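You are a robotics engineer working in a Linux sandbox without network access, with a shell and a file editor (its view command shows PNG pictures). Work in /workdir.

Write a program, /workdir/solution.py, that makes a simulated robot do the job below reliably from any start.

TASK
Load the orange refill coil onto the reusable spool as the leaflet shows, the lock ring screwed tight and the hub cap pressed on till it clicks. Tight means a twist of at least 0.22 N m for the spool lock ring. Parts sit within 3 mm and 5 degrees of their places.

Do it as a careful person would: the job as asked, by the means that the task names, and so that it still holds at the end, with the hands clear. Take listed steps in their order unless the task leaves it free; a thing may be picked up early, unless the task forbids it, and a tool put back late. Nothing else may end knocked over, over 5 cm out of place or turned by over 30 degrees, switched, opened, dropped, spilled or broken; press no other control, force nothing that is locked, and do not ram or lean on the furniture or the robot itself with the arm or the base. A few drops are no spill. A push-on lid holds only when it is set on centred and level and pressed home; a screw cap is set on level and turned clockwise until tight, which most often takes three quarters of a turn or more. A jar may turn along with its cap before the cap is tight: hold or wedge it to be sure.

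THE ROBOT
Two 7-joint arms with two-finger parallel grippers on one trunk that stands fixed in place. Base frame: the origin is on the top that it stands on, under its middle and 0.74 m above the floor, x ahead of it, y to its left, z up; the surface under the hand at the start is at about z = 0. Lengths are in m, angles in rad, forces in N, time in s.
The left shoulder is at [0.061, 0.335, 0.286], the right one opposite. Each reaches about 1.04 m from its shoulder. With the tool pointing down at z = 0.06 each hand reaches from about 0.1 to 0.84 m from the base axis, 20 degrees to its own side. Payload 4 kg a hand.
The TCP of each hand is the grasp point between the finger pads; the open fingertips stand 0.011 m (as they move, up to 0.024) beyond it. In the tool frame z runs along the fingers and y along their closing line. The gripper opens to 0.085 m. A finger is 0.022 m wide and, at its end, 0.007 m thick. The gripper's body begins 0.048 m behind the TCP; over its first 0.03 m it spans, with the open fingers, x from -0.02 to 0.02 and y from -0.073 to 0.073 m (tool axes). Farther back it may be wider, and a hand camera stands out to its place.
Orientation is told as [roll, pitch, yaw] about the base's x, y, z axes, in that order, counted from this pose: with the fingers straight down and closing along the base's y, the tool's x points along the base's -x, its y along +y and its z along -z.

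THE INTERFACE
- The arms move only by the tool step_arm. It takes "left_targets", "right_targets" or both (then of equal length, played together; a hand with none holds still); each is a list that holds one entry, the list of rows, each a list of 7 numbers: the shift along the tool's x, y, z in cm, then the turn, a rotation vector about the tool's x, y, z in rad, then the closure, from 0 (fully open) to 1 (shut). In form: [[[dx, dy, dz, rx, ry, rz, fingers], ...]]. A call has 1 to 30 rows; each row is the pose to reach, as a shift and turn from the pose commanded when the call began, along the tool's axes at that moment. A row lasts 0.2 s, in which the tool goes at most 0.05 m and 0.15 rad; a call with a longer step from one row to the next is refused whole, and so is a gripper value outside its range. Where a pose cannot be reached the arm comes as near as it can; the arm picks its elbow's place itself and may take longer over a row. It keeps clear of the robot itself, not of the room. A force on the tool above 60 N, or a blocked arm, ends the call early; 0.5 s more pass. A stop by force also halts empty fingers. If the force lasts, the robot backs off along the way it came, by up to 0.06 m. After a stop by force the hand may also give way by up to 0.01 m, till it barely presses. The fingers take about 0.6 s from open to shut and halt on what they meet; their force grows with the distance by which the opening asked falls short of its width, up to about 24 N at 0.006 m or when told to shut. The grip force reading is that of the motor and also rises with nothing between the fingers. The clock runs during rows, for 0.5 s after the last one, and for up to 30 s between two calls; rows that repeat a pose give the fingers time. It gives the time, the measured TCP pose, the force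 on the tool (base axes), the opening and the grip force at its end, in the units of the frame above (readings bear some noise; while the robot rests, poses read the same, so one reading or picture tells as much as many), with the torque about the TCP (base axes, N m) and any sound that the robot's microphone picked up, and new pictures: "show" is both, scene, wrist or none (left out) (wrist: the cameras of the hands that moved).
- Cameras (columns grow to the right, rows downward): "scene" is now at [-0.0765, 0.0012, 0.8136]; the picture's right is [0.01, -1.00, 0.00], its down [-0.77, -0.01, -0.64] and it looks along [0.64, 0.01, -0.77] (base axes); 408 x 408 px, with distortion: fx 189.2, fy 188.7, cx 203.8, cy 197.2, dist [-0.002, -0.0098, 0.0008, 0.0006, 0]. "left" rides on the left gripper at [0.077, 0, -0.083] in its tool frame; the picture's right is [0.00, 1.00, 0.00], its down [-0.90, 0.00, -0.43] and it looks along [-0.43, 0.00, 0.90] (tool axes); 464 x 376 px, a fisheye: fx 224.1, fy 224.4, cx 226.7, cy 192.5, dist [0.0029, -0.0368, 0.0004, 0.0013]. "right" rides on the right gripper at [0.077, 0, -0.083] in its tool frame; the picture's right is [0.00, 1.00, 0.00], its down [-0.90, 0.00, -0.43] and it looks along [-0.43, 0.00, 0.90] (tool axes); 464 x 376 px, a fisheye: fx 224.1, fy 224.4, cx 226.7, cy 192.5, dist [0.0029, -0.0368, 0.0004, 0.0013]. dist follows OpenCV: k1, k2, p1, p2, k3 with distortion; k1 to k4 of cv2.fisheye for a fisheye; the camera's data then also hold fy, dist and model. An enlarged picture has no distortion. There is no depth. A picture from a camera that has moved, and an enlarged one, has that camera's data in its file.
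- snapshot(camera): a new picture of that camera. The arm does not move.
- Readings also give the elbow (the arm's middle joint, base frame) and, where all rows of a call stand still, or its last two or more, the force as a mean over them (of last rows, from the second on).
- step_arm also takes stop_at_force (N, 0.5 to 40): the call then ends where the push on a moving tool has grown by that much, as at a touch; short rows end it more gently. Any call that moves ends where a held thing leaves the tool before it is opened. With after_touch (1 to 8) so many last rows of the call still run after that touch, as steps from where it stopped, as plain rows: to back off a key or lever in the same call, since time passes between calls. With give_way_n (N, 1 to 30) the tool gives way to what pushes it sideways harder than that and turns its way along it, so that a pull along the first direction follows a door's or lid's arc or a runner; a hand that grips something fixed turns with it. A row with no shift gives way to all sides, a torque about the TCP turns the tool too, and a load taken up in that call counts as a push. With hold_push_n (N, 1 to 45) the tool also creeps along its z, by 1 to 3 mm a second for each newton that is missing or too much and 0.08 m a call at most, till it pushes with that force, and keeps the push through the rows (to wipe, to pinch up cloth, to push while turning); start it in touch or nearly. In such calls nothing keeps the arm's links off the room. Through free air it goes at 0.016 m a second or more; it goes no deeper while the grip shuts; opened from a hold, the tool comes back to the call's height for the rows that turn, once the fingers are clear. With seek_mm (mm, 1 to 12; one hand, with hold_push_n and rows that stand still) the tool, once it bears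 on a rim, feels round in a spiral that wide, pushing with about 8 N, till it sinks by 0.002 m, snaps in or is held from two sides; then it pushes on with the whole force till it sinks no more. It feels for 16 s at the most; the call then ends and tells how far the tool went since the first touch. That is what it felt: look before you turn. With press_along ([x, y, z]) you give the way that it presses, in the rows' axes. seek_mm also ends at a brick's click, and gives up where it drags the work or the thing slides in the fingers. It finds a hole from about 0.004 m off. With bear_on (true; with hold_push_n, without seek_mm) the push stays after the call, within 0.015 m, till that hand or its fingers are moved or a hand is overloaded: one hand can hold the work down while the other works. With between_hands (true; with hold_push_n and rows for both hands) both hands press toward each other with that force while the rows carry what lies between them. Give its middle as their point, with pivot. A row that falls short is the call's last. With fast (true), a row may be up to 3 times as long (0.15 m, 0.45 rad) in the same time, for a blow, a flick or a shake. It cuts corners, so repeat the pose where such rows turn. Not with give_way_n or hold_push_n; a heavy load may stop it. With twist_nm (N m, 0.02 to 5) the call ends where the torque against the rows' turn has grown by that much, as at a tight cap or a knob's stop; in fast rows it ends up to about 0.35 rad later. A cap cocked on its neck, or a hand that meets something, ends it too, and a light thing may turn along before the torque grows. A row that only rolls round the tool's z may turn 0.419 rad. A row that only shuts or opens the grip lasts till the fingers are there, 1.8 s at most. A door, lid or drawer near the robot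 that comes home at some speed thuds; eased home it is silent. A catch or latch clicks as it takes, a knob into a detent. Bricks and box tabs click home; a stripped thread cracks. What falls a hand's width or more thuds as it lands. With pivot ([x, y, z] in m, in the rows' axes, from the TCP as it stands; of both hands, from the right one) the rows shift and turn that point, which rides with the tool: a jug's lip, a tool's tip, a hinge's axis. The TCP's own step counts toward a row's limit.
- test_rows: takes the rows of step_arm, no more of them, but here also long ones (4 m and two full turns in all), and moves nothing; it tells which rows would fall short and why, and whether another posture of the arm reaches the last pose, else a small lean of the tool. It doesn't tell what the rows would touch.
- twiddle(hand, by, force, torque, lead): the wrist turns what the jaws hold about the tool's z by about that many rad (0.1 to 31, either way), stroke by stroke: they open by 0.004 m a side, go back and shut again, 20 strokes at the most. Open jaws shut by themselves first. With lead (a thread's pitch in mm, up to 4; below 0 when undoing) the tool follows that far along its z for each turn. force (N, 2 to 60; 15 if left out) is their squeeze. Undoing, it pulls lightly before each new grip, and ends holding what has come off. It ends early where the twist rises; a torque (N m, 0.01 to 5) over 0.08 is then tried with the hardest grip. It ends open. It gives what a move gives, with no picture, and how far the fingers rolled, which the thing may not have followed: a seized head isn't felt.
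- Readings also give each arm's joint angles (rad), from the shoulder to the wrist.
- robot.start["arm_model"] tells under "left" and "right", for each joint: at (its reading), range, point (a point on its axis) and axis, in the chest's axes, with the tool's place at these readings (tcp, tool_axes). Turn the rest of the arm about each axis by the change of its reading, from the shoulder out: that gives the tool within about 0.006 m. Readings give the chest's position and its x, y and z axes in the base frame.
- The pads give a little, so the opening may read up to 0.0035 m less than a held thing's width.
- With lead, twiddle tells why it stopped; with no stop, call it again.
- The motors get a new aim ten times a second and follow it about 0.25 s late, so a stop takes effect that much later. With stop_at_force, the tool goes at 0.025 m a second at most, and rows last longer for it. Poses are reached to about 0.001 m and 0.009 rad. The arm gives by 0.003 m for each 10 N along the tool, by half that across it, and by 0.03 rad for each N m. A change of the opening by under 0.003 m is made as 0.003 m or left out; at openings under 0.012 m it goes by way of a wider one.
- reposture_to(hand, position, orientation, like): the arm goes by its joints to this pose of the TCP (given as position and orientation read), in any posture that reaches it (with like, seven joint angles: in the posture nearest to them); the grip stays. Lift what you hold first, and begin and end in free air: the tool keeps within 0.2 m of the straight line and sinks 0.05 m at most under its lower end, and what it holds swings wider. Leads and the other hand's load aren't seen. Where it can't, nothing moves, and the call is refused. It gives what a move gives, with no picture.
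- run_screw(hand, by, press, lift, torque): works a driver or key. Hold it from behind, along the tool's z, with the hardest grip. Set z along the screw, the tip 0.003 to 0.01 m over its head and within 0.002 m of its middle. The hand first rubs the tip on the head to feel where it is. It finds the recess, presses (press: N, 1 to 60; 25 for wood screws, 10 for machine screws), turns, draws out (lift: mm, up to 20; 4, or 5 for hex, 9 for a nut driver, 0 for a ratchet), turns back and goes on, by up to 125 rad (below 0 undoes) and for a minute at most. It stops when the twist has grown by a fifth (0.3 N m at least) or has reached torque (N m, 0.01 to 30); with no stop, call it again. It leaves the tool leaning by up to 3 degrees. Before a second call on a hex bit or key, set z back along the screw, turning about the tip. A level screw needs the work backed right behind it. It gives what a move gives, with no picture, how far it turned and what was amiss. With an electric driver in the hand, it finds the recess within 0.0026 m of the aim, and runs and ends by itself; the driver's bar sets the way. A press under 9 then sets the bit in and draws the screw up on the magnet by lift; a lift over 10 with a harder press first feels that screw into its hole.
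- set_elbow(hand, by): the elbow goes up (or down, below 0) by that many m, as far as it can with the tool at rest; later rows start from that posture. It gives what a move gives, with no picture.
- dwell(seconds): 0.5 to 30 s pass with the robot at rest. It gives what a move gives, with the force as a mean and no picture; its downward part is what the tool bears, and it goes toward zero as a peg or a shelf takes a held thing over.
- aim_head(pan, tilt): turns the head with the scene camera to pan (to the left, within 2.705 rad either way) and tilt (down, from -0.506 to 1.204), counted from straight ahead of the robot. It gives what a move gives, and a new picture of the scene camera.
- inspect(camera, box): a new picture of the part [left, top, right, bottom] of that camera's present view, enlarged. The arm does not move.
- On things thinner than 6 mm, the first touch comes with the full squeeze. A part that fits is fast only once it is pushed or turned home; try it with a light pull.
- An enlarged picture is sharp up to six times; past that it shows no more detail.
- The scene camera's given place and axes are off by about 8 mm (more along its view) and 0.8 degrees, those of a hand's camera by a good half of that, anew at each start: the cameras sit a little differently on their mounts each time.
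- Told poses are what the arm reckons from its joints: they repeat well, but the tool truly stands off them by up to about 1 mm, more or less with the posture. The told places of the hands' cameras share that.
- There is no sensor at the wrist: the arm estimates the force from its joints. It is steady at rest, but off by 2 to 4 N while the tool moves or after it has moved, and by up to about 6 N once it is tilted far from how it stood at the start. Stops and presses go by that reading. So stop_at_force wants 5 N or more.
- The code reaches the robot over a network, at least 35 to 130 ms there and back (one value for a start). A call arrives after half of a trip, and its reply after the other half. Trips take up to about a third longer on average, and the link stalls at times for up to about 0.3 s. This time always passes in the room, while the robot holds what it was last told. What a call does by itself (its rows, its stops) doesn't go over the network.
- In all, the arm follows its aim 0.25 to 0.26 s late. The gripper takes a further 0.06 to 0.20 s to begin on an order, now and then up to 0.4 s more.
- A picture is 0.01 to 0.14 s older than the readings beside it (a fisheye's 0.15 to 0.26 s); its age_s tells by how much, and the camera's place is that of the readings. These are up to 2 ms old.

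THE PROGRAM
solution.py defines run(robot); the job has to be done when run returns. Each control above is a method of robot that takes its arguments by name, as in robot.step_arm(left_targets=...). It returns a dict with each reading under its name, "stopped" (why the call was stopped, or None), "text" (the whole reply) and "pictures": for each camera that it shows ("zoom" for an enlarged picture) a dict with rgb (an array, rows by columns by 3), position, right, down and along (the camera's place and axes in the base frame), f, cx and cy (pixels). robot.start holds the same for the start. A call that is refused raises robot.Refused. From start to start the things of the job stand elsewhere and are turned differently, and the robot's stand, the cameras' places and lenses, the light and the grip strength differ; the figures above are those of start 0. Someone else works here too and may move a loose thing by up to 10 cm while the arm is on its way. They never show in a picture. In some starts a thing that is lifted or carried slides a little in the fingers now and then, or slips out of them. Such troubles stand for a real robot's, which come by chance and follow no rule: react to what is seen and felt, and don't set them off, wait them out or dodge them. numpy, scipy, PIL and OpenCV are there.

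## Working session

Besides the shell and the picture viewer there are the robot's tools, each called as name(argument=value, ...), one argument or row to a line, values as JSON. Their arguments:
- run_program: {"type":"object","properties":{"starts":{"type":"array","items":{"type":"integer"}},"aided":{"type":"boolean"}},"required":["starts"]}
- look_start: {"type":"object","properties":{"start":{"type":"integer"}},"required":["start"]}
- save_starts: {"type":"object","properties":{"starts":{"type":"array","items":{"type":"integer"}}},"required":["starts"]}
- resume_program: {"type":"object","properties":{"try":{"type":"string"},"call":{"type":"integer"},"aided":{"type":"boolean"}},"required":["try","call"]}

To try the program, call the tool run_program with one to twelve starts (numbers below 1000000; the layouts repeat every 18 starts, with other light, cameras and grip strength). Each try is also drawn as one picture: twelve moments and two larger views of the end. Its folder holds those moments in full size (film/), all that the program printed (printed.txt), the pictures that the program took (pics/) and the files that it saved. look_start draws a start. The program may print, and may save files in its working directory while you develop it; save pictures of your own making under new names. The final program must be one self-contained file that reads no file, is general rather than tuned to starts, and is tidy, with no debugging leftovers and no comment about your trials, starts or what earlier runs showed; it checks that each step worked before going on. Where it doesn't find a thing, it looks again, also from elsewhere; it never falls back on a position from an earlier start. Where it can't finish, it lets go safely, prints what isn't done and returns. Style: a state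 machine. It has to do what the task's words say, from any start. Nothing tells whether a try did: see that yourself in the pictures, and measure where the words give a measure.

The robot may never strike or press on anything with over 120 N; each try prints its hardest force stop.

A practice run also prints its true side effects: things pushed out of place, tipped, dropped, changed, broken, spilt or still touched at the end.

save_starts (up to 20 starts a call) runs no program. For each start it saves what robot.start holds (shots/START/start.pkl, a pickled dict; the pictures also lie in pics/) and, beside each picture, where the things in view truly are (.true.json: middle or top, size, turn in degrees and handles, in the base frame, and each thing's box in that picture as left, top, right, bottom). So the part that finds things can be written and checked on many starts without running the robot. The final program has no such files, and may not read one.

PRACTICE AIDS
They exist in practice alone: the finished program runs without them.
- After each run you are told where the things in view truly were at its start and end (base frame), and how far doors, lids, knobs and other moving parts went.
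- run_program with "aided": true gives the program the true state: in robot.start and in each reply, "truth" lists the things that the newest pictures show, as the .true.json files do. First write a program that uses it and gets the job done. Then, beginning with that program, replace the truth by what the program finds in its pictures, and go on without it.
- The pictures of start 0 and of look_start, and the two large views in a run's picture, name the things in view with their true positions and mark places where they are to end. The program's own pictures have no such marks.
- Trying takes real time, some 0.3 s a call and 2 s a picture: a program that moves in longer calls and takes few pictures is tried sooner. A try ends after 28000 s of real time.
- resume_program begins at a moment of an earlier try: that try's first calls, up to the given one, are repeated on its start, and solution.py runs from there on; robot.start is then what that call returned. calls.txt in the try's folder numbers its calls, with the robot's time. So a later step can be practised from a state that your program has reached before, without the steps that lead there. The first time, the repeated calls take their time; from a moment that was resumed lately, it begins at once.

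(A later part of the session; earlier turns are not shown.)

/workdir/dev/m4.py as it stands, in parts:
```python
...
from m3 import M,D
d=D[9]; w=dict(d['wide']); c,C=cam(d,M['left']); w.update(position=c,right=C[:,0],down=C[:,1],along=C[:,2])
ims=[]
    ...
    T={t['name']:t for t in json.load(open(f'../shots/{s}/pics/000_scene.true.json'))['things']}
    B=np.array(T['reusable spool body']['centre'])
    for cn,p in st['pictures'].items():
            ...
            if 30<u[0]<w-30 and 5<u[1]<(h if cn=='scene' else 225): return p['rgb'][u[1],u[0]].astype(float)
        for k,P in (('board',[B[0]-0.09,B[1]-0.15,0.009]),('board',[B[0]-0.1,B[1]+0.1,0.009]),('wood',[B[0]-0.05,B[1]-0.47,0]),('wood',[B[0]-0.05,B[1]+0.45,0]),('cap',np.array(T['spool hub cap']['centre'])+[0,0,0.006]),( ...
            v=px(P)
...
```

View /workdir/pics/m.png

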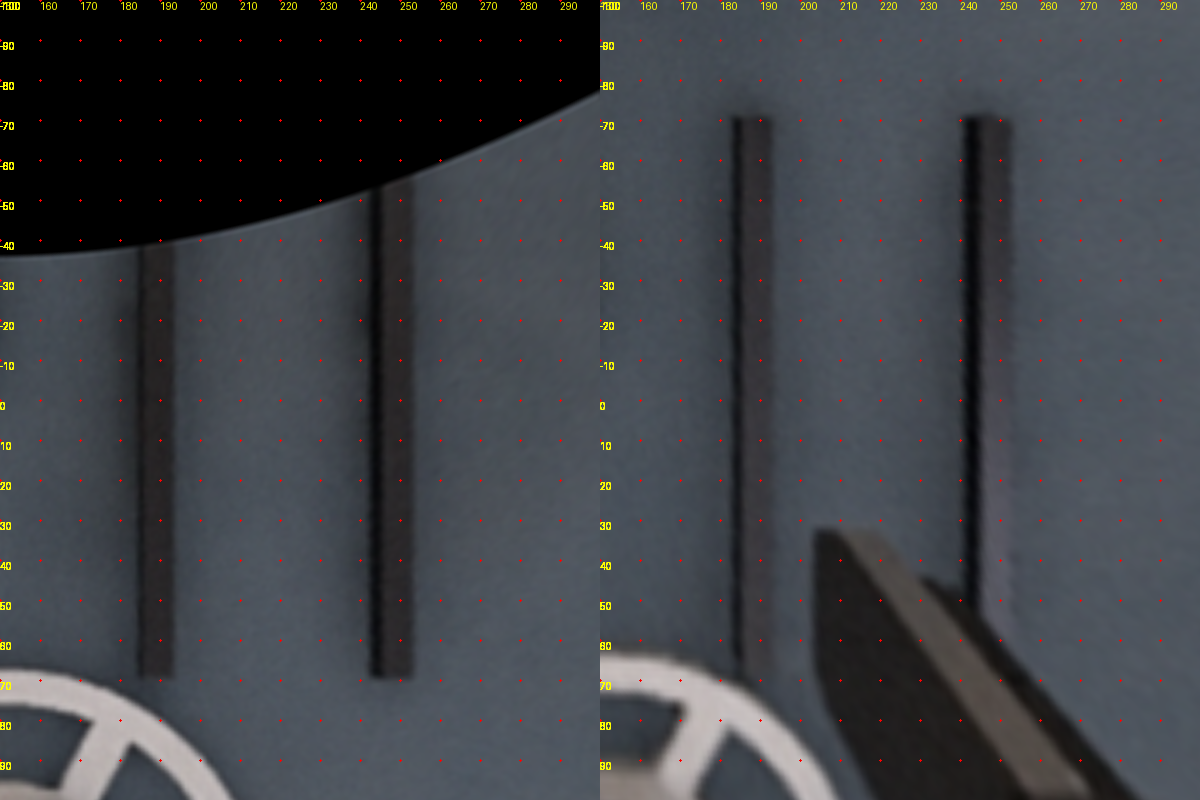

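```bash
cd /workdir/dev; cat > p1_vision.py <<'EOF'
"""Refill a filament spool: coil, top flange, lock ring, desiccant capsule, hub cap.

The parts are found by colour and shape, and measured by fitting their edges to
enlarged pictures. A state machine (class Refill) takes them in the leaflet's order.
Lengths are in m, angles in rad, and poses are 4 x 4 matrices in the base frame.
"""
import math
from dataclasses import dataclass, field

import cv2
import numpy as np
from scipy.ndimage import map_coordinates
from scipy.spatial.transform import Rotation

# ---------------------------------------------------------------- geometry

X, Y, Z = np.eye(3)


def turn(vector):
    return Rotation.from_rotvec(vector).as_matrix()


def turn_vector(axes):
    return Rotation.from_matrix(axes).as_rotvec()


def frame(position=(0, 0, 0), axes=np.eye(3)):
    pose = np.eye(4)
    pose[:3, :3], pose[:3, 3] = axes, position
    return pose


def spin(angle):
    return frame(axes=turn(angle * Z))


def inverse(pose):
    return frame(-pose[:3, :3].T @ pose[:3, 3], pose[:3, :3].T)


def apply(pose, points):
    return np.asarray(points) @ pose[:3, :3].T + pose[:3, 3]


def unit(vectors):
    return vectors / (np.linalg.norm(vectors, axis=-1, keepdims=True) + 1e-12)


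def swing(a, b):
    """The shortest turn that takes direction a to direction b, as a rotation vector."""
    axis = np.cross(a, b)
    return unit(axis) * math.atan2(np.linalg.norm(axis), np.dot(a, b))


def angle_between(a, b):
    return math.atan2(np.linalg.norm(np.cross(a, b)), np.dot(a, b))


def wrap(angle, period=2 * math.pi):
    return (angle + period / 2) % period - period / 2


def circle(radius, height, angles):
    angles = np.asarray(angles, float)
    return np.stack([radius * np.cos(angles), radius * np.sin(angles), np.full(angles.shape, height)], -1)


# ---------------------------------------------------------------- the parts
# A part's frame has its origin in the middle of its underside and z along its axis.
# Edges are arrays of rows: point, direction of the edge, direction out of the part.

ROUND = np.radians(np.arange(0, 360, 3.0))
SPOKES = np.radians(np.arange(30, 360, 60))


def arc(radius, height, outward, gaps=(), gap=0.0):
    angles = ROUND[[all(abs(wrap(a - g)) > gap for g in gaps) for a in ROUND]]
    return np.stack([circle(radius, height, angles), circle(1, 0, angles + math.pi / 2),
                     outward * circle(1, 0, angles)], 1)


def line(start, end, outward, count=8):
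    points = np.linspace(start, end, count)
    return np.stack(np.broadcast_arrays(points, unit(points[-1] - points[0]), np.asarray(outward)), 1)


def repeat(edges, angles):
    return np.concatenate([edges @ turn(a * Z).T for a in angles])


def sector_sides(inner, outer, height, half_angle):
    """The two sides of a sector that is cut out of a face, round the x axis."""
    return np.concatenate([line(circle(inner, height, s * half_angle), circle(outer, height, s * half_angle), -s * Y)
                           for s in (-1, 1)])


def wheel_edges():
    spoke = np.concatenate([line((0.038, s * 0.005, 0.004), (0.056, s * 0.005, 0.004), s * Y) for s in (-1, 1)])
    return np.concatenate([arc(0.066, 0.004, 1), arc(0.0578, 0.004, -1, SPOKES, 0.13),
                           arc(0.0355, 0.004, 1, SPOKES, 0.2)[::2], repeat(spoke, SPOKES)])


def key_edges():
    sides = [line((0.021, s * 0.003, 0.0565), (0.026, s * 0.003, 0.0565), s * Y) for s in (-1, 1)]
    flanks = [line((0.027, s * 0.003, 0.047), (0.027, s * 0.003, 0.055), s * Y) for s in (-1, 1)]
    return repeat(np.concatenate(sides + flanks), (0, math.pi))


NO_EDGES = np.zeros((0, 3, 3))
SLOTS = repeat(sector_sides(0.021, 0.0275, 0.014, 0.183), (0, math.pi))
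TIES = repeat(sector_sides(0.035, 0.054, 0.0424, 0.072), np.radians([0, 120, 240]))


@dataclass(eq=False)
class Part:
    name: str
    colour: str
    radius: float
    height: float
    seat: float = 0.0           # height of its underside over the spool body's, once it is fitted
    order: int = 0              # seats per turn; 0 for a round part
    profile: tuple = ()         # (radius, height) corners of a convex outline
    bore: float = 0.0           # radius of a hole that is seen through
    edges: np.ndarray = field(default_factory=NO_EDGES.copy)
    marks: np.ndarray = field(default_factory=NO_EDGES.copy)   # edges that tell how it is turned
    solids: tuple = ()          # (radius, bottom, top) of the cylinders that it fills


BODY = Part('spool body', 'white', 0.066, 0.078, order=2, marks=key_edges(),
            edges=np.concatenate([wheel_edges(), arc(0.0158, 0.078, -1)]),
            solids=((0.066, 0, 0.004), (0.0304, 0, 0.045), (0.0203, 0, 0.074), (0.0179, 0, 0.078)))
COIL = Part('refill coil', 'orange', 0.056, 0.042, seat=0.004, order=3, marks=TIES,
            profile=((0.056, 0), (0.056, 0.042)), edges=arc(0.033, 0.042, -1), solids=((0.056, 0, 0.042),))
FLANGE = Part('top flange', 'white', 0.066, 0.014, seat=0.046, order=2, marks=SLOTS,
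              edges=np.concatenate([wheel_edges(), arc(0.0205, 0.014, -1, (0, math.pi), 0.22)]),
              solids=((0.066, 0, 0.004), (0.028, 0, 0.014)))
RING = Part('lock ring', 'teal', 0.028, 0.012, seat=0.060, bore=0.0205,
            profile=((0.0276, 0), (0.0276, 0.0115), (0.027, 0.012)), solids=((0.028, 0, 0.012),))
CAPSULE = Part('desiccant capsule', 'yellow', 0.015, 0.052, seat=0.034,
               profile=((0.0135, 0), (0.015, 0.0015), (0.015, 0.0505), (0.0133, 0.052)), solids=((0.015, 0, 0.052),))
CAP = Part('hub cap', 'teal', 0.0213, 0.018, seat=0.075,
           profile=((0.0213, 0), (0.0213, 0.0168), (0.020, 0.018)), solids=((0.0213, 0, 0.018),))
STEPS = (COIL, FLANGE, RING, CAPSULE, CAP)

BOARD_TOP = 0.009
BOARD_HALF = (0.14, 0.39)
RAILS = np.array([(x, y + side, 0.008) for y in (0.19, 0.25) for side in (-0.004, 0, 0.004)
                  for x in np.linspace(-0.07, 0.07, 36)])


def outline(profile, eye):
    """The outline of a convex turned shape, as it is seen from eye."""
    corners = np.concatenate([circle(r, z, ROUND) for r, z in profile])
    middle = corners.mean(0)
    rays = (corners - eye) @ turn(swing(Z, middle - eye))
    hull = corners[cv2.convexHull((1000 * rays[:, :2] / rays[:, 2:]).astype(np.float32), returnPoints=False)[:, 0]]
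    hull = np.vstack([hull, hull[:1]])
    way = np.r_[0, np.cumsum(np.linalg.norm(np.diff(hull, axis=0), axis=1))]
    at = np.linspace(0, way[-1], 160, endpoint=False)
    points = np.stack([np.interp(at, way, hull[:, i]) for i in range(3)], 1)
    along = unit(np.diff(hull, axis=0))[np.searchsorted(way, at, side='right') - 1]
    outward = unit(np.cross(points - eye, along))
    outward *= np.sign(np.sum(outward * (points - middle), 1, keepdims=True))
    return np.stack([points, along, outward], 1)


def hole_outline(part, eye):
    """The edge of what is seen through a part's bore."""
    edges = []
    for height, other in ((0, part.height), (part.height, 0)):
        rim = arc(part.bore, height, -1)
        crossing = rim[:, 0] + (eye - rim[:, 0]) * (other - height) / (eye[2] - height + 1e-9)
        edges.append(rim[np.hypot(*crossing[:, :2].T) < part.bore - 0.0003])
    return np.concatenate(edges)


def behind(points, eye, solids):
    """Which points are hidden from eye by upright cylinders round the z axis."""
    hidden = np.zeros(len(points), bool)
    rays = eye - points
    for radius, bottom, top in solids:
        ends = (np.array([[bottom], [top - 1e-4]]) - points[:, 2]) / (rays[:, 2] + 1e-9)
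        first, last = np.maximum(ends.min(0), 0), np.minimum(ends.max(0), 1)
        nearest = -np.sum(points[:, :2] * rays[:, :2], 1) / (np.sum(rays[:, :2] ** 2, 1) + 1e-12)
        passing = points[:, :2] + np.clip(nearest, first, last)[:, None] * rays[:, :2]
        hidden |= (last > first) & (np.hypot(*passing.T) < radius + 0.0006)
    return hidden


def edges_seen(part, eye, with_marks=True):
    edges = np.concatenate([part.edges, part.marks if with_marks and part is not BODY else NO_EDGES])
    edges = [edges[~behind(edges[:, 0], eye, part.solids)]]
    if part.profile:
        edges.append(outline(part.profile, eye))
    if part.bore:
        edges.append(hole_outline(part, eye))
    return np.concatenate(edges)


def surface(part):
    """Points on the rims and sides of a part."""
    return np.concatenate([circle(r, z, ROUND[::2 if r > 0.04 else 5]) for r, bottom, top in part.solids
                           for z in np.linspace(bottom, top, 2 + int((top - bottom) / 0.015))])


# ---------------------------------------------------------------- pictures

def ramp(value, zero, one):
    return np.clip((value - zero) / (one - zero), 0, 1)


def likeness(rgb, colour):
    """From 0 to 1, how well each pixel matches a colour."""
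    red, green, blue = np.moveaxis(rgb, -1, 0)
    level = rgb.max(-1) + 12
    if colour == 'white':
        return np.sqrt((0.2 * red + 0.3 * green + 0.5 * blue) / 255) * 1.6
    if colour == 'teal':
        return ramp((green - red) / level, 0.16, 0.36) * ramp((blue - red) / level, 0.05, 0.2)
    if colour == 'yellow':
        return ramp((green - blue) / level, 0.27, 0.47) * ramp(green / (red + 1), 0.56, 0.66) * ramp(red - green, -10, 0)
    if colour == 'orange':
        return ramp((red - green) / level, 0.24, 0.42)
    return ramp((red - blue) / level, 0.05, 0.2)     # wood


def finger_reach(width):
    """How far the fingertips stand beyond the TCP; the fingers swing on links as they shut."""
    return math.sqrt(0.0575 ** 2 - (width / 2 - 0.0055) ** 2) - 0.033


class View:
    """A picture and the camera that took it. A hand's camera is placed by the tool's pose and the hand's mount."""

    def __init__(self, picture, hand=None):
        self.lens = picture
        self.rgb = cv2.GaussianBlur(picture['rgb'].astype(np.float32), (0, 0), 0.8)
        self.hand = hand
        self.colours = {}
        if hand:
            self.base, self.width = hand.pose, hand.width
        else:
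            axes = np.stack([picture['right'], picture['down'], picture['along']], 1)
            self.base = frame(picture['position'], Rotation.from_matrix(axes).as_matrix())

    @property
    def camera(self):
        return self.base @ self.hand.mount if self.hand else self.base

    @property
    def eye(self):
        return self.camera[:3, 3]

    def colour(self, name):
        if name not in self.colours:
            self.colours[name] = likeness(self.rgb, name)
        return self.colours[name]

    def project(self, points, camera=None):
        return lens_image(self.lens, apply(inverse(self.camera if camera is None else camera), points))

    def shows(self, points, margin=3):
        """Which points lie in the picture and are not hidden by the camera's own hand."""
        pixels = self.project(points)
        height, width = self.rgb.shape[:2]
        seen = np.all((pixels > margin) & (pixels < (width - 1 - margin, height - 1 - margin)), -1)
        seen &= unit(points - self.eye) @ self.camera[:3, 2] > 0.45
        if self.hand:
            eye = self.hand.mount[:3, 3]
            rays = apply(inverse(self.base), points) - eye
            for x in (0.021, 0.012, 0.004, -0.004, -0.012):
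                share = (x - eye[0]) / (rays[..., 0] + 1e-9)
                side = np.abs(eye[1] + share * rays[..., 1]) - self.width / 2
                back = finger_reach(self.width) - (eye[2] + share * rays[..., 2])
                finger = (x < 0.02) & (back > -0.002) & (side > -0.0005) & (side < 0.011 + 0.5 * back)
                seen &= ~((share > 0) & (share < 1) & (finger | (back > 0.036)))
        return seen


def lens_image(lens, points):
    """Pixels of points that are given in the camera's axes."""
    flat, depth = points[..., :2], points[..., 2:]
    if lens.get('model') == 'fisheye':
        k = lens['dist']
        off = np.arctan2(np.linalg.norm(flat, axis=-1, keepdims=True), depth)
        flat = unit(flat) * off * (1 + k[0] * off ** 2 + k[1] * off ** 4 + k[2] * off ** 6 + k[3] * off ** 8)
    else:
        flat = flat / np.maximum(depth, 1e-3)
        if lens.get('model') == 'radial':
            k = lens['dist']
            square = np.minimum(np.sum(flat ** 2, -1, keepdims=True), 3)
            flat = flat * (1 + k[0] * square + k[1] * square ** 2)
    return flat * (lens['f'], lens.get('fy', lens['f'])) + (lens['cx'], lens['cy'])


def sample(image, pixels):
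    if image.ndim == 3:
        return np.stack([sample(image[..., i], pixels) for i in range(3)], -1)
    return map_coordinates(image, [pixels[..., 1], pixels[..., 0]], order=1, mode='nearest')


# ---------------------------------------------------------------- finding parts roughly

CELL = 0.002
WORK_AREA = ((0.31, -0.66), (0.82, 0.66))


def plan(view, colour, height, area):
    """A colour of the picture mapped onto a level plane; gives the map and its cells' places."""
    (x0, y0), (x1, y1) = area
    places = np.stack(np.meshgrid(np.arange(x0, x1, CELL), np.arange(y0, y1, CELL), [height], indexing='ij'), -1)[:, :, 0]
    seen = view.shows(places)
    values = sample(view.colour(colour), view.project(places))
    filler = np.median(values[seen]) if colour == 'white' and seen.any() else 0
    return np.where(seen, values, filler).astype(np.float32), places


def find_blobs(view, part, area):
    """Middles of the patches that have a part's colour and about its size, the likeliest first."""
    values, places = plan(view, part.colour, BOARD_TOP + part.height / 2, area)
    mask = cv2.morphologyEx((values > 0.5).astype(np.uint8), cv2.MORPH_CLOSE, np.ones((6, 6) if part is COIL else (2, 2)))
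    found = []
    for contour in cv2.findContours(mask, cv2.RETR_EXTERNAL, cv2.CHAIN_APPROX_NONE)[0]:
        patch = cv2.fillConvexPoly(np.zeros_like(mask), cv2.convexHull(contour), 1) > 0
        middle = places[patch].mean(0)
        ray = view.eye - middle
        expected = math.pi * part.radius ** 2 + 2 * part.radius * part.height * np.hypot(*ray[:2]) / ray[2]
        size = patch.sum() * CELL ** 2 / expected
        if 0.35 < size < 3:
            core = np.linalg.norm(places - middle, axis=-1) < 0.008
            wrong_core = part.colour == 'teal' and (mask[core].mean() < 0.5) != bool(part.bore)
            found.append((abs(math.log(size)) + wrong_core, middle))
    return [middle for _, middle in sorted(found, key=lambda item: item[0])]


def find_wheels(view, area):
    """Poses of the white six-spoked wheels in a picture, the clearest first."""
    (x0, y0), (x1, y1) = area
    reach = 0.074
    values, places = plan(view, 'white', BOARD_TOP + 0.006, ((x0 - reach, y0 - reach), (x1 + reach, y1 + reach)))
    half = round(reach / CELL)
    x, y = np.mgrid[-half:half + 1, -half:half + 1] * CELL
    radius, bearing = np.hypot(x, y), np.arctan2(y, x)
    used = (radius > 0.04) & (radius < reach)
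    angles = np.radians(np.arange(-30, 30, 5))
    scores = []
    for angle in angles:
        spoke = np.abs(radius * np.sin(wrap(bearing - angle - SPOKES[0], math.pi / 3))) < 0.005
        white = (radius < 0.066) & ((radius > 0.058) | spoke)
        pattern = cv2.GaussianBlur(white.astype(np.float32), (0, 0), 1.0)
        pattern = np.where(used, pattern - pattern[used].mean(), 0).astype(np.float32)
        scores.append(cv2.matchTemplate(values, pattern / np.linalg.norm(pattern), cv2.TM_CCORR))
    weights = used.astype(np.float32)
    spread = cv2.matchTemplate(values ** 2, weights, cv2.TM_CCORR) \
        - cv2.matchTemplate(values, weights, cv2.TM_CCORR) ** 2 / used.sum()
    best = np.max(scores, 0) / np.sqrt(np.maximum(spread, 0) + 0.004 * used.sum())
    found = []
    while best.max() > 0.3 and len(found) < 4:
        row, column = np.unravel_index(best.argmax(), best.shape)
        angle = angles[np.argmax([score[row, column] for score in scores])]
        found.append(frame(places[row + half, column + half] - 0.004 * Z) @ spin(angle))
        cv2.circle(best, (int(column), int(row)), round(0.06 / CELL), 0, -1)
    return found


def hub_score(view, pose):
    """How white it is where a wheel's tall hub would stand, measured against the wheel's rim."""
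    hub = np.concatenate([circle(0.016, z, ROUND[::6]) for z in (0.03, 0.04, 0.05)])
    hub, rim, around = (sample(view.colour('white'), view.project(apply(pose, points)))
                        for points in (hub, circle(0.062, 0.004, ROUND), circle(0.075, 0, ROUND)))
    return (np.percentile(hub, 20) - np.median(around)) / (np.median(rim) - np.median(around) + 1e-3)


# ---------------------------------------------------------------- measuring parts

FREE = np.array([0.02, 0.02, 0.01, 0.3, 0.3, 0.1])       # how far a fit may stray: shift, then turn
STANDING = np.array([0.02, 0.02, 1e-6, 1e-6, 1e-6, 0.05])
COARSE = (0.009, 0.007, 0.005, 0.003, 0.002, 0.001, 0.0007)
FINE = (0.004, 0.002, 0.001, 0.0007)


@dataclass
class Matches:
    view: View
    points: np.ndarray      # on the part, in its frame
    pixels: np.ndarray      # where the picture has the edge
    normals: np.ndarray     # across the edge, in m per pixel
    sought: int             # how many points should have been seen

    def misses(self, pose, camera=None):
        return np.sum((self.view.project(apply(pose, self.points), camera) - self.pixels) * self.normals, 1)


def edge_pixels(edges, pose, view):
    """Pixels of edge points, the picture's directions out of the part there, and the scale in pixels per m."""
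    at, along, out = (view.project(apply(pose, edges[:, 0] + step)) for step in (0, 1e-4 * edges[:, 1], 1e-4 * edges[:, 2]))
    normals = unit((along - at)[:, ::-1] * (1, -1))
    normals *= np.where(np.sum(normals * (out - at), 1, keepdims=True) < 0, -1, 1)
    return at, normals, view.lens['f'] / (apply(inverse(view.camera), pose[:3, 3])[2] if 'model' not in view.lens
                                          else np.linalg.norm(pose[:3, 3] - view.eye))


def match(part, pose, view, reach, hiders=(), with_marks=True):
    """Looks across each edge of the part for the place where the picture has it."""
    eye = apply(inverse(pose), view.eye)
    edges = edges_seen(part, eye, with_marks)
    edges = edges[view.shows(apply(pose, edges[:, 0])) & ~behind(edges[:, 0], eye, hiders)]
    at, normals, scale = edge_pixels(edges, pose, view)
    reach = min(max(reach * abs(scale), 2.5), 80)
    steps = np.arange(-math.ceil(reach) - 1.5, math.ceil(reach) + 1.6, 0.5)
    values = sample(view.colour(part.colour), at[:, None] + steps[:, None] * normals[:, None])
    drops = (values[:, :-6] - values[:, 6:]) * (1 - 0.3 * np.abs(steps[3:-3]) / reach)
    at = at + steps[3:-3][drops.argmax(1)][:, None] * normals
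    steps = np.arange(-2.5, 2.6, 0.5)
    colours = sample(view.rgb, at[:, None] + steps[:, None] * normals[:, None])
    change = np.linalg.norm(colours[:, 2:] - colours[:, :-2], axis=-1)
    change = np.maximum(change - 0.6 * change.max(1, keepdims=True), 0) + 1e-6
    at = at + (change @ steps[1:-1] / change.sum(1))[:, None] * normals
    good = drops.max(1) > (0.08 if part.colour == 'white' else 0.25)
    return Matches(view, edges[good, 0], at[good], normals[good] / scale, len(edges))


def refine(misses, values, freedom, tolerance):
    """Robust Gauss-Newton steps on misses(values); freedom is how far each value may stray from zero."""
    for _ in range(4):
        now = misses(values)
        slopes = np.stack([(misses(values + step) - now) / 1e-5 for step in 1e-5 * np.eye(len(values))], 1)
        weights = 1 / (1 + (now / tolerance) ** 2) / (4 * tolerance) ** 2
        values = values - np.linalg.solve(slopes.T * weights @ slopes + np.diag(freedom ** -2.0),
                                          slopes.T @ (weights * now) + values / freedom ** 2)
    return values


def nudged(pose, values, pivot=(0, 0, 0)):
    return pose @ frame(values[:3] + pivot, turn(values[3:6])) @ frame(-np.asarray(pivot))


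@dataclass
class Fit:
    pose: np.ndarray
    quality: float          # share of the part's edges that the pictures have where they should be
    matches: list

    @property
    def good(self):
        return self.quality > 0.55


def fit(part, guess, views, reaches=COARSE, freedom=FREE, hiders=(), with_marks=True):
    """The pose near guess at which the part's edges agree best with the pictures."""
    values, pivot = np.zeros(6), Z * (part.height / 2 if part.profile else 0.004)
    for reach in reaches:
        found = [match(part, nudged(guess, values, pivot), view, reach, hiders, with_marks) for view in views]
        values = refine(lambda v: np.concatenate([m.misses(nudged(guess, v, pivot)) for m in found]),
                        values, freedom, reach / 4)
    pose = nudged(guess, values, pivot)
    hits = sum(np.sum(np.abs(m.misses(pose)) < np.maximum(0.00035, 0.8 * np.hypot(*m.normals.T))) for m in found)
    return Fit(pose, hits / max(sum(m.sought for m in found), 40), found)


def best_turn(part, pose, views, angles):
    """Turns a pose about its axis to where the part's keys, slots or ties show most clearly."""
    def contrast(turned):
        changes = [np.zeros(1)]
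        for view in views:
            hidden = behind(part.marks[:, 0], apply(inverse(turned), view.eye), part.solids)
            marks = part.marks[view.shows(apply(turned, part.marks[:, 0])) & ~hidden]
            at, normals, scale = edge_pixels(marks, turned, view)
            across = max(2.0, 0.0008 * scale) * normals
            changes.append(np.linalg.norm(sample(view.rgb, at - across) - sample(view.rgb, at + across), axis=1))
        return np.mean(np.sqrt(np.concatenate(changes)))
    return max((pose @ spin(angle) for angle in angles), key=contrast)


def fit_marked(part, guess, views, **options):
    """Fits a part whose turn about its axis is not known yet."""
    found = fit(part, guess, views, with_marks=False, **options)
    if not part.order:
        return found
    angles = np.radians(np.arange(0, 120, 1.0) if part is COIL else (0, 60, 120))
    return fit(part, best_turn(part, found.pose, views, angles), views, **{**options, 'reaches': FINE})


def calibrate(hand, fits, body):
    """Finds the camera's mount and the spool body's pose from fits to pictures taken all round it."""
    mount = hand.mount
    found = [m for item in fits for m in item.matches]
    freedom = np.r_[STANDING, 0.01, 0.01, 0.01, 0.02, 0.02, 0.02]
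    values = np.zeros(12)

    def misses(v):
        return np.concatenate([m.misses(nudged(body, v), m.view.base @ nudged(mount, v[6:])) for m in found])

    for tolerance in (0.01, 0.002, 0.0005, 0.0002):
        values = refine(misses, values, freedom, tolerance)
    hand.mount = nudged(mount, values[6:])
    return nudged(body, values), np.median(np.abs(misses(values)))
EOF
cat > devtools.py <<'EOF'
from PIL import Image, ImageDraw
def overlay(part, f, k=0, text=''):
    m = f.matches[k]; view = m.view
    im = Image.fromarray(view.lens['rgb']).convert('RGB'); d = ImageDraw.Draw(im)
    eye = apply(inverse(f.pose), view.eye)
    for u in view.project(apply(f.pose, edges_seen(part, eye)[:, 0])): d.point(tuple(u), fill=(255, 0, 255))
    for u, r in zip(m.pixels, m.misses(f.pose)):
        d.ellipse([u[0] - .7, u[1] - .7, u[0] + .7, u[1] + .7], fill=(0, 255, 0) if abs(r) < 0.00035 else (255, 0, 0))
    d.text((2, 12), f'{part.name} q={f.quality:.2f} {text}', fill=(255, 255, 0))
    return im
def describe(T):
    return '[%.4f %.4f %.4f] tilt %.2f (%.2f %.2f) yaw %.2f' % (*T[:3, 3], math.degrees(angle_between(T[:3, 2], Z)), *np.degrees(T[:2, 2]), math.degrees(math.atan2(T[1, 0], T[0, 0])))
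def sheet(ims, out, cols=4, size=None):
    if size: ims = [im.resize((size, size * im.height // im.width), Image.LANCZOS) for im in ims]
    w = max(i.width for i in ims); h = max(i.height for i in ims)
    W = Image.new('RGB', (w * min(cols, len(ims)), h * ((len(ims) + cols - 1) // cols)))
    for k, im in enumerate(ims): W.paste(im, ((k % cols) * w, (k // cols) * h))
    W.save(out)
EOF
cat > t1.py <<'EOF'
exec(open('p1_vision.py').read()); exec(open('devtools.py').read())
import pickle,time
np.set_printoptions(precision=4,suppress=True,linewidth=200)
D=pickle.load(open('../runs/005_start6/data.pkl','rb'))
a=math.asin(0.43)
class H:
    def __init__(s): s.mount=frame((0.077,0,-0.083),np.array([[0,1,0],[-np.cos(a),0,-np.sin(a)],[-np.sin(a),0,np.cos(a)]]).T); s.width=0.085
hands={'left':H(),'right':H()}
def V(i,k='pic'):
    d=D[i]; h=hands[d['hand']]; h.pose=frame(*d['pose']); return View(d[k],h)
ims=[]
def around(p,r): return ((p[0]-r,p[1]-r),(p[0]+r,p[1]+r))
for hn,idx in(('left',[0,1,2,4]),('right',[12,14,15,16])):
    fits=[];t=time.time()
    for i in idx:
        v=V(i); w=find_wheels(V(i,'wide'),around((0.51,0.03),0.04))
        g=w[0]
        if fits: g=g@spin(-round(math.atan2(*(fits[0].pose[:3,:3].T@g[:3,0])[1::-1])/(math.pi/3))*math.pi/3)
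        f=fit(BODY,g,[v]); fits.append(f); print(i,describe(g),'->',describe(f.pose),f.quality, hub_score(v,f.pose)); 
        if i in(0,4): ims.append(overlay(BODY,f))
    b0=frame((0.51,0.03,0.009))@spin(math.atan2(fits[0].pose[1,0],fits[0].pose[0,0]))
    b,e=calibrate(hands[hn],fits,b0); b=best_turn(BODY,b,[V(i) for i in idx],np.radians([0,60,120])); print(describe(b),e,hands[hn].mount[:3,3],time.time()-t)
for part,idx in((FLANGE,[6,7,8]),(RING,[9,10,11]),(COIL,[20,21,22]),(CAP,[23,24,25]),(CAPSULE,[26,27,28])):
    for i in idx:
        t=time.time(); w=V(i,'wide'); p=D[i]['pose'][0]
        g=find_wheels(w,around(p,0.1))[0] if part is FLANGE else frame(find_blobs(w,part,around(p,0.1))[0]-Z*part.height/2)
        f=fit_marked(part,g,[V(i)]); print(part.name,describe(g),'->',describe(f.pose),round(f.quality,2),round(time.time()-t,2))
    f=fit(part,f.pose,[V(i) for i in idx],FINE); print('   joint',describe(f.pose),f.quality,[np.round(1000*np.median(m.misses(f.pose)),3) for m in f.matches]); ims.append(overlay(part,f,0)); ims.append(overlay(part,f,1))
sheet(ims,'../pics/m.png')
EOF
python3 t1.py
```

```text
0 [0.5040 0.0340 0.0110] tilt 0.00 (0.00 0.00) yaw 0.00 -> [0.5078 0.0350 -0.0013] tilt 0.44 (0.23 -0.37) yaw 0.14 0.9408866995073891 -0.72971624
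1 [0.5060 0.0240 0.0110] tilt 0.00 (0.00 0.00) yaw 0.00 -> [0.5049 0.0279 -0.0015] tilt 0.49 (0.40 0.28) yaw 0.10 0.9393203883495146 -0.6590896
2 [0.5160 0.0260 0.0110] tilt 0.00 (0.00 0.00) yaw 0.00 -> [0.5123 0.0250 -0.0015] tilt 0.46 (-0.22 0.41) yaw 0.12 0.8987654320987655 -0.7555811
4 [0.5060 0.0340 0.0110] tilt 0.00 (0.00 0.00) yaw 0.00 -> [0.5076 0.0347 -0.0006] tilt 0.51 (0.35 -0.37) yaw 0.19 0.9651162790697675 -0.9805498
[0.5100 0.0301 0.0090] tilt 0.00 (0.00 0.00) yaw -0.03 9.74889574196316e-05 [ 0.0757 -0.0033 -0.0931] 0.31014037132263184
12 [0.5100 0.0320 0.0110] tilt 0.00 (0.00 0.00) yaw 0.00 -> [0.5122 0.0330 0.0060] tilt 0.45 (0.38 0.24) yaw -0.24 0.9444444444444444 -0.72226983
14 [0.5080 0.0300 0.0110] tilt 0.00 (0.00 0.00) yaw 0.00 -> [0.5074 0.0329 0.0059] tilt 0.44 (-0.14 0.42) yaw -0.16 0.9298245614035088 -0.7008512
15 [0.5120 0.0300 0.0110] tilt 0.00 (0.00 0.00) yaw 0.00 -> [0.5127 0.0278 0.0058] tilt 0.49 (0.31 -0.38) yaw -0.14 0.9102244389027432 -0.7879082
16 [0.5120 0.0320 0.0110] tilt 0.00 (0.00 0.00) yaw 0.00 -> [0.5116 0.0329 0.0063] tilt 0.66 (0.61 0.26) yaw -0.16 0.9458333333333333 -1.251839
[0.5098 0.0301 0.0090] tilt 0.00 (0.00 -0.00) yaw -0.65 8.211121392505321e-05 [ 0.0807 -0.0033 -0.0855] 0.2751650810241699
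top flange [0.6433 0.1820 0.0110] tilt 0.00 (0.00 0.00) yaw 0.00 -> [0.6443 0.1821 0.0090] tilt 0.10 (-0.10 -0.01) yaw 1.92 0.88 0.07
top flange [0.6443 0.1822 0.0110] tilt 0.00 (0.00 0.00) yaw 0.00 -> [0.6441 0.1825 0.0088] tilt 0.04 (0.04 0.00) yaw 1.93 0.91 0.07
top flange [0.6458 0.1837 0.0110] tilt 0.00 (0.00 0.00) yaw 0.00 -> [0.6439 0.1824 0.0087] tilt 0.11 (0.05 0.10) yaw 1.96 0.84 0.07
   joint [0.6441 0.1823 0.0091] tilt 0.14 (-0.08 0.11) yaw 1.92 0.8385525400139179 [np.float64(-0.078), np.float64(-0.099), np.float64(-0.115)]
lock ring [0.4898 0.1484 0.0090] tilt 0.00 (0.00 0.00) yaw 0.00 -> [0.4862 0.1471 0.0112] tilt 0.76 (0.76 0.02) yaw -0.39 0.98 0.04
lock ring [0.4894 0.1501 0.0090] tilt 0.00 (0.00 0.00) yaw 0.00 -> [0.4872 0.1465 0.0112] tilt 0.78 (-0.22 0.74) yaw 0.07 0.97 0.04
lock ring [0.4886 0.1499 0.0090] tilt 0.00 (0.00 0.00) yaw 0.00 -> [0.4879 0.1471 0.0117] tilt 1.07 (-1.07 -0.07) yaw -0.29 0.97 0.04
   joint [0.4870 0.1471 0.0095] tilt 0.26 (-0.17 0.20) yaw 3.05 0.7525 [np.float64(-0.006), np.float64(-0.107), np.float64(-0.099)]
refill coil [0.5582 -0.1597 0.0090] tilt 0.00 (0.00 0.00) yaw 0.00 -> [0.5482 -0.1613 0.0095] tilt 0.76 (0.76 0.04) yaw 70.65 0.88 0.09
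refill coil [0.5506 -0.1518 0.0090] tilt 0.00 (0.00 0.00) yaw 0.00 -> [0.5488 -0.1617 0.0091] tilt 0.43 (-0.12 0.41) yaw 70.56 0.81 0.09
refill coil [0.5436 -0.1594 0.0090] tilt 0.00 (0.00 0.00) yaw 0.00 -> [0.5497 -0.1616 0.0090] tilt 0.61 (-0.57 0.21) yaw 70.77 0.79 0.09
   joint [0.5488 -0.1615 0.0088] tilt 0.29 (0.27 0.12) yaw 70.64 0.6351626016260162 [np.float64(-0.068), np.float64(-0.093), np.float64(-0.157)]
hub cap [0.4788 -0.3558 0.0090] tilt 0.00 (0.00 0.00) yaw 0.00 -> [0.4774 -0.3583 0.0079] tilt 1.38 (-1.24 -0.61) yaw -0.18 0.86 0.04
hub cap [0.4795 -0.3544 0.0090] tilt 0.00 (0.00 0.00) yaw 0.00 -> [0.4768 -0.3586 0.0087] tilt 0.34 (0.05 -0.34) yaw -0.07 0.55 0.04
hub cap [0.4793 -0.3555 0.0090] tilt 0.00 (0.00 0.00) yaw 0.00 -> [0.4766 -0.3586 0.0081] tilt 1.50 (1.44 -0.41) yaw 0.24 0.86 0.04
   joint [0.4770 -0.3585 0.0085] tilt 0.77 (-0.75 -0.18) yaw -1.60 0.7604166666666666 [np.float64(0.031), np.float64(-0.027), np.float64(0.064)]
desiccant capsule [0.5401 -0.2652 0.0090] tilt 0.00 (0.00 0.00) yaw 0.00 -> [0.5344 -0.2673 0.0084] tilt 0.43 (0.43 0.05) yaw -0.31 0.75 0.04
desiccant capsule [0.5365 -0.2597 0.0090] tilt 0.00 (0.00 0.00) yaw 0.00 -> [0.5340 -0.2673 0.0089] tilt 0.10 (0.09 -0.04) yaw -0.08 0.99 0.04
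desiccant capsule [0.5317 -0.2652 0.0090] tilt 0.00 (0.00 0.00) yaw 0.00 -> [0.5340 -0.2674 0.0083] tilt 0.32 (-0.31 -0.07) yaw -0.28 0.85 0.04
   joint [0.5341 -0.2674 0.0090] tilt 0.07 (0.06 -0.02) yaw 1.24 0.8583333333333333 [np.float64(-0.016), np.float64(0.0), np.float64(0.034)]
```

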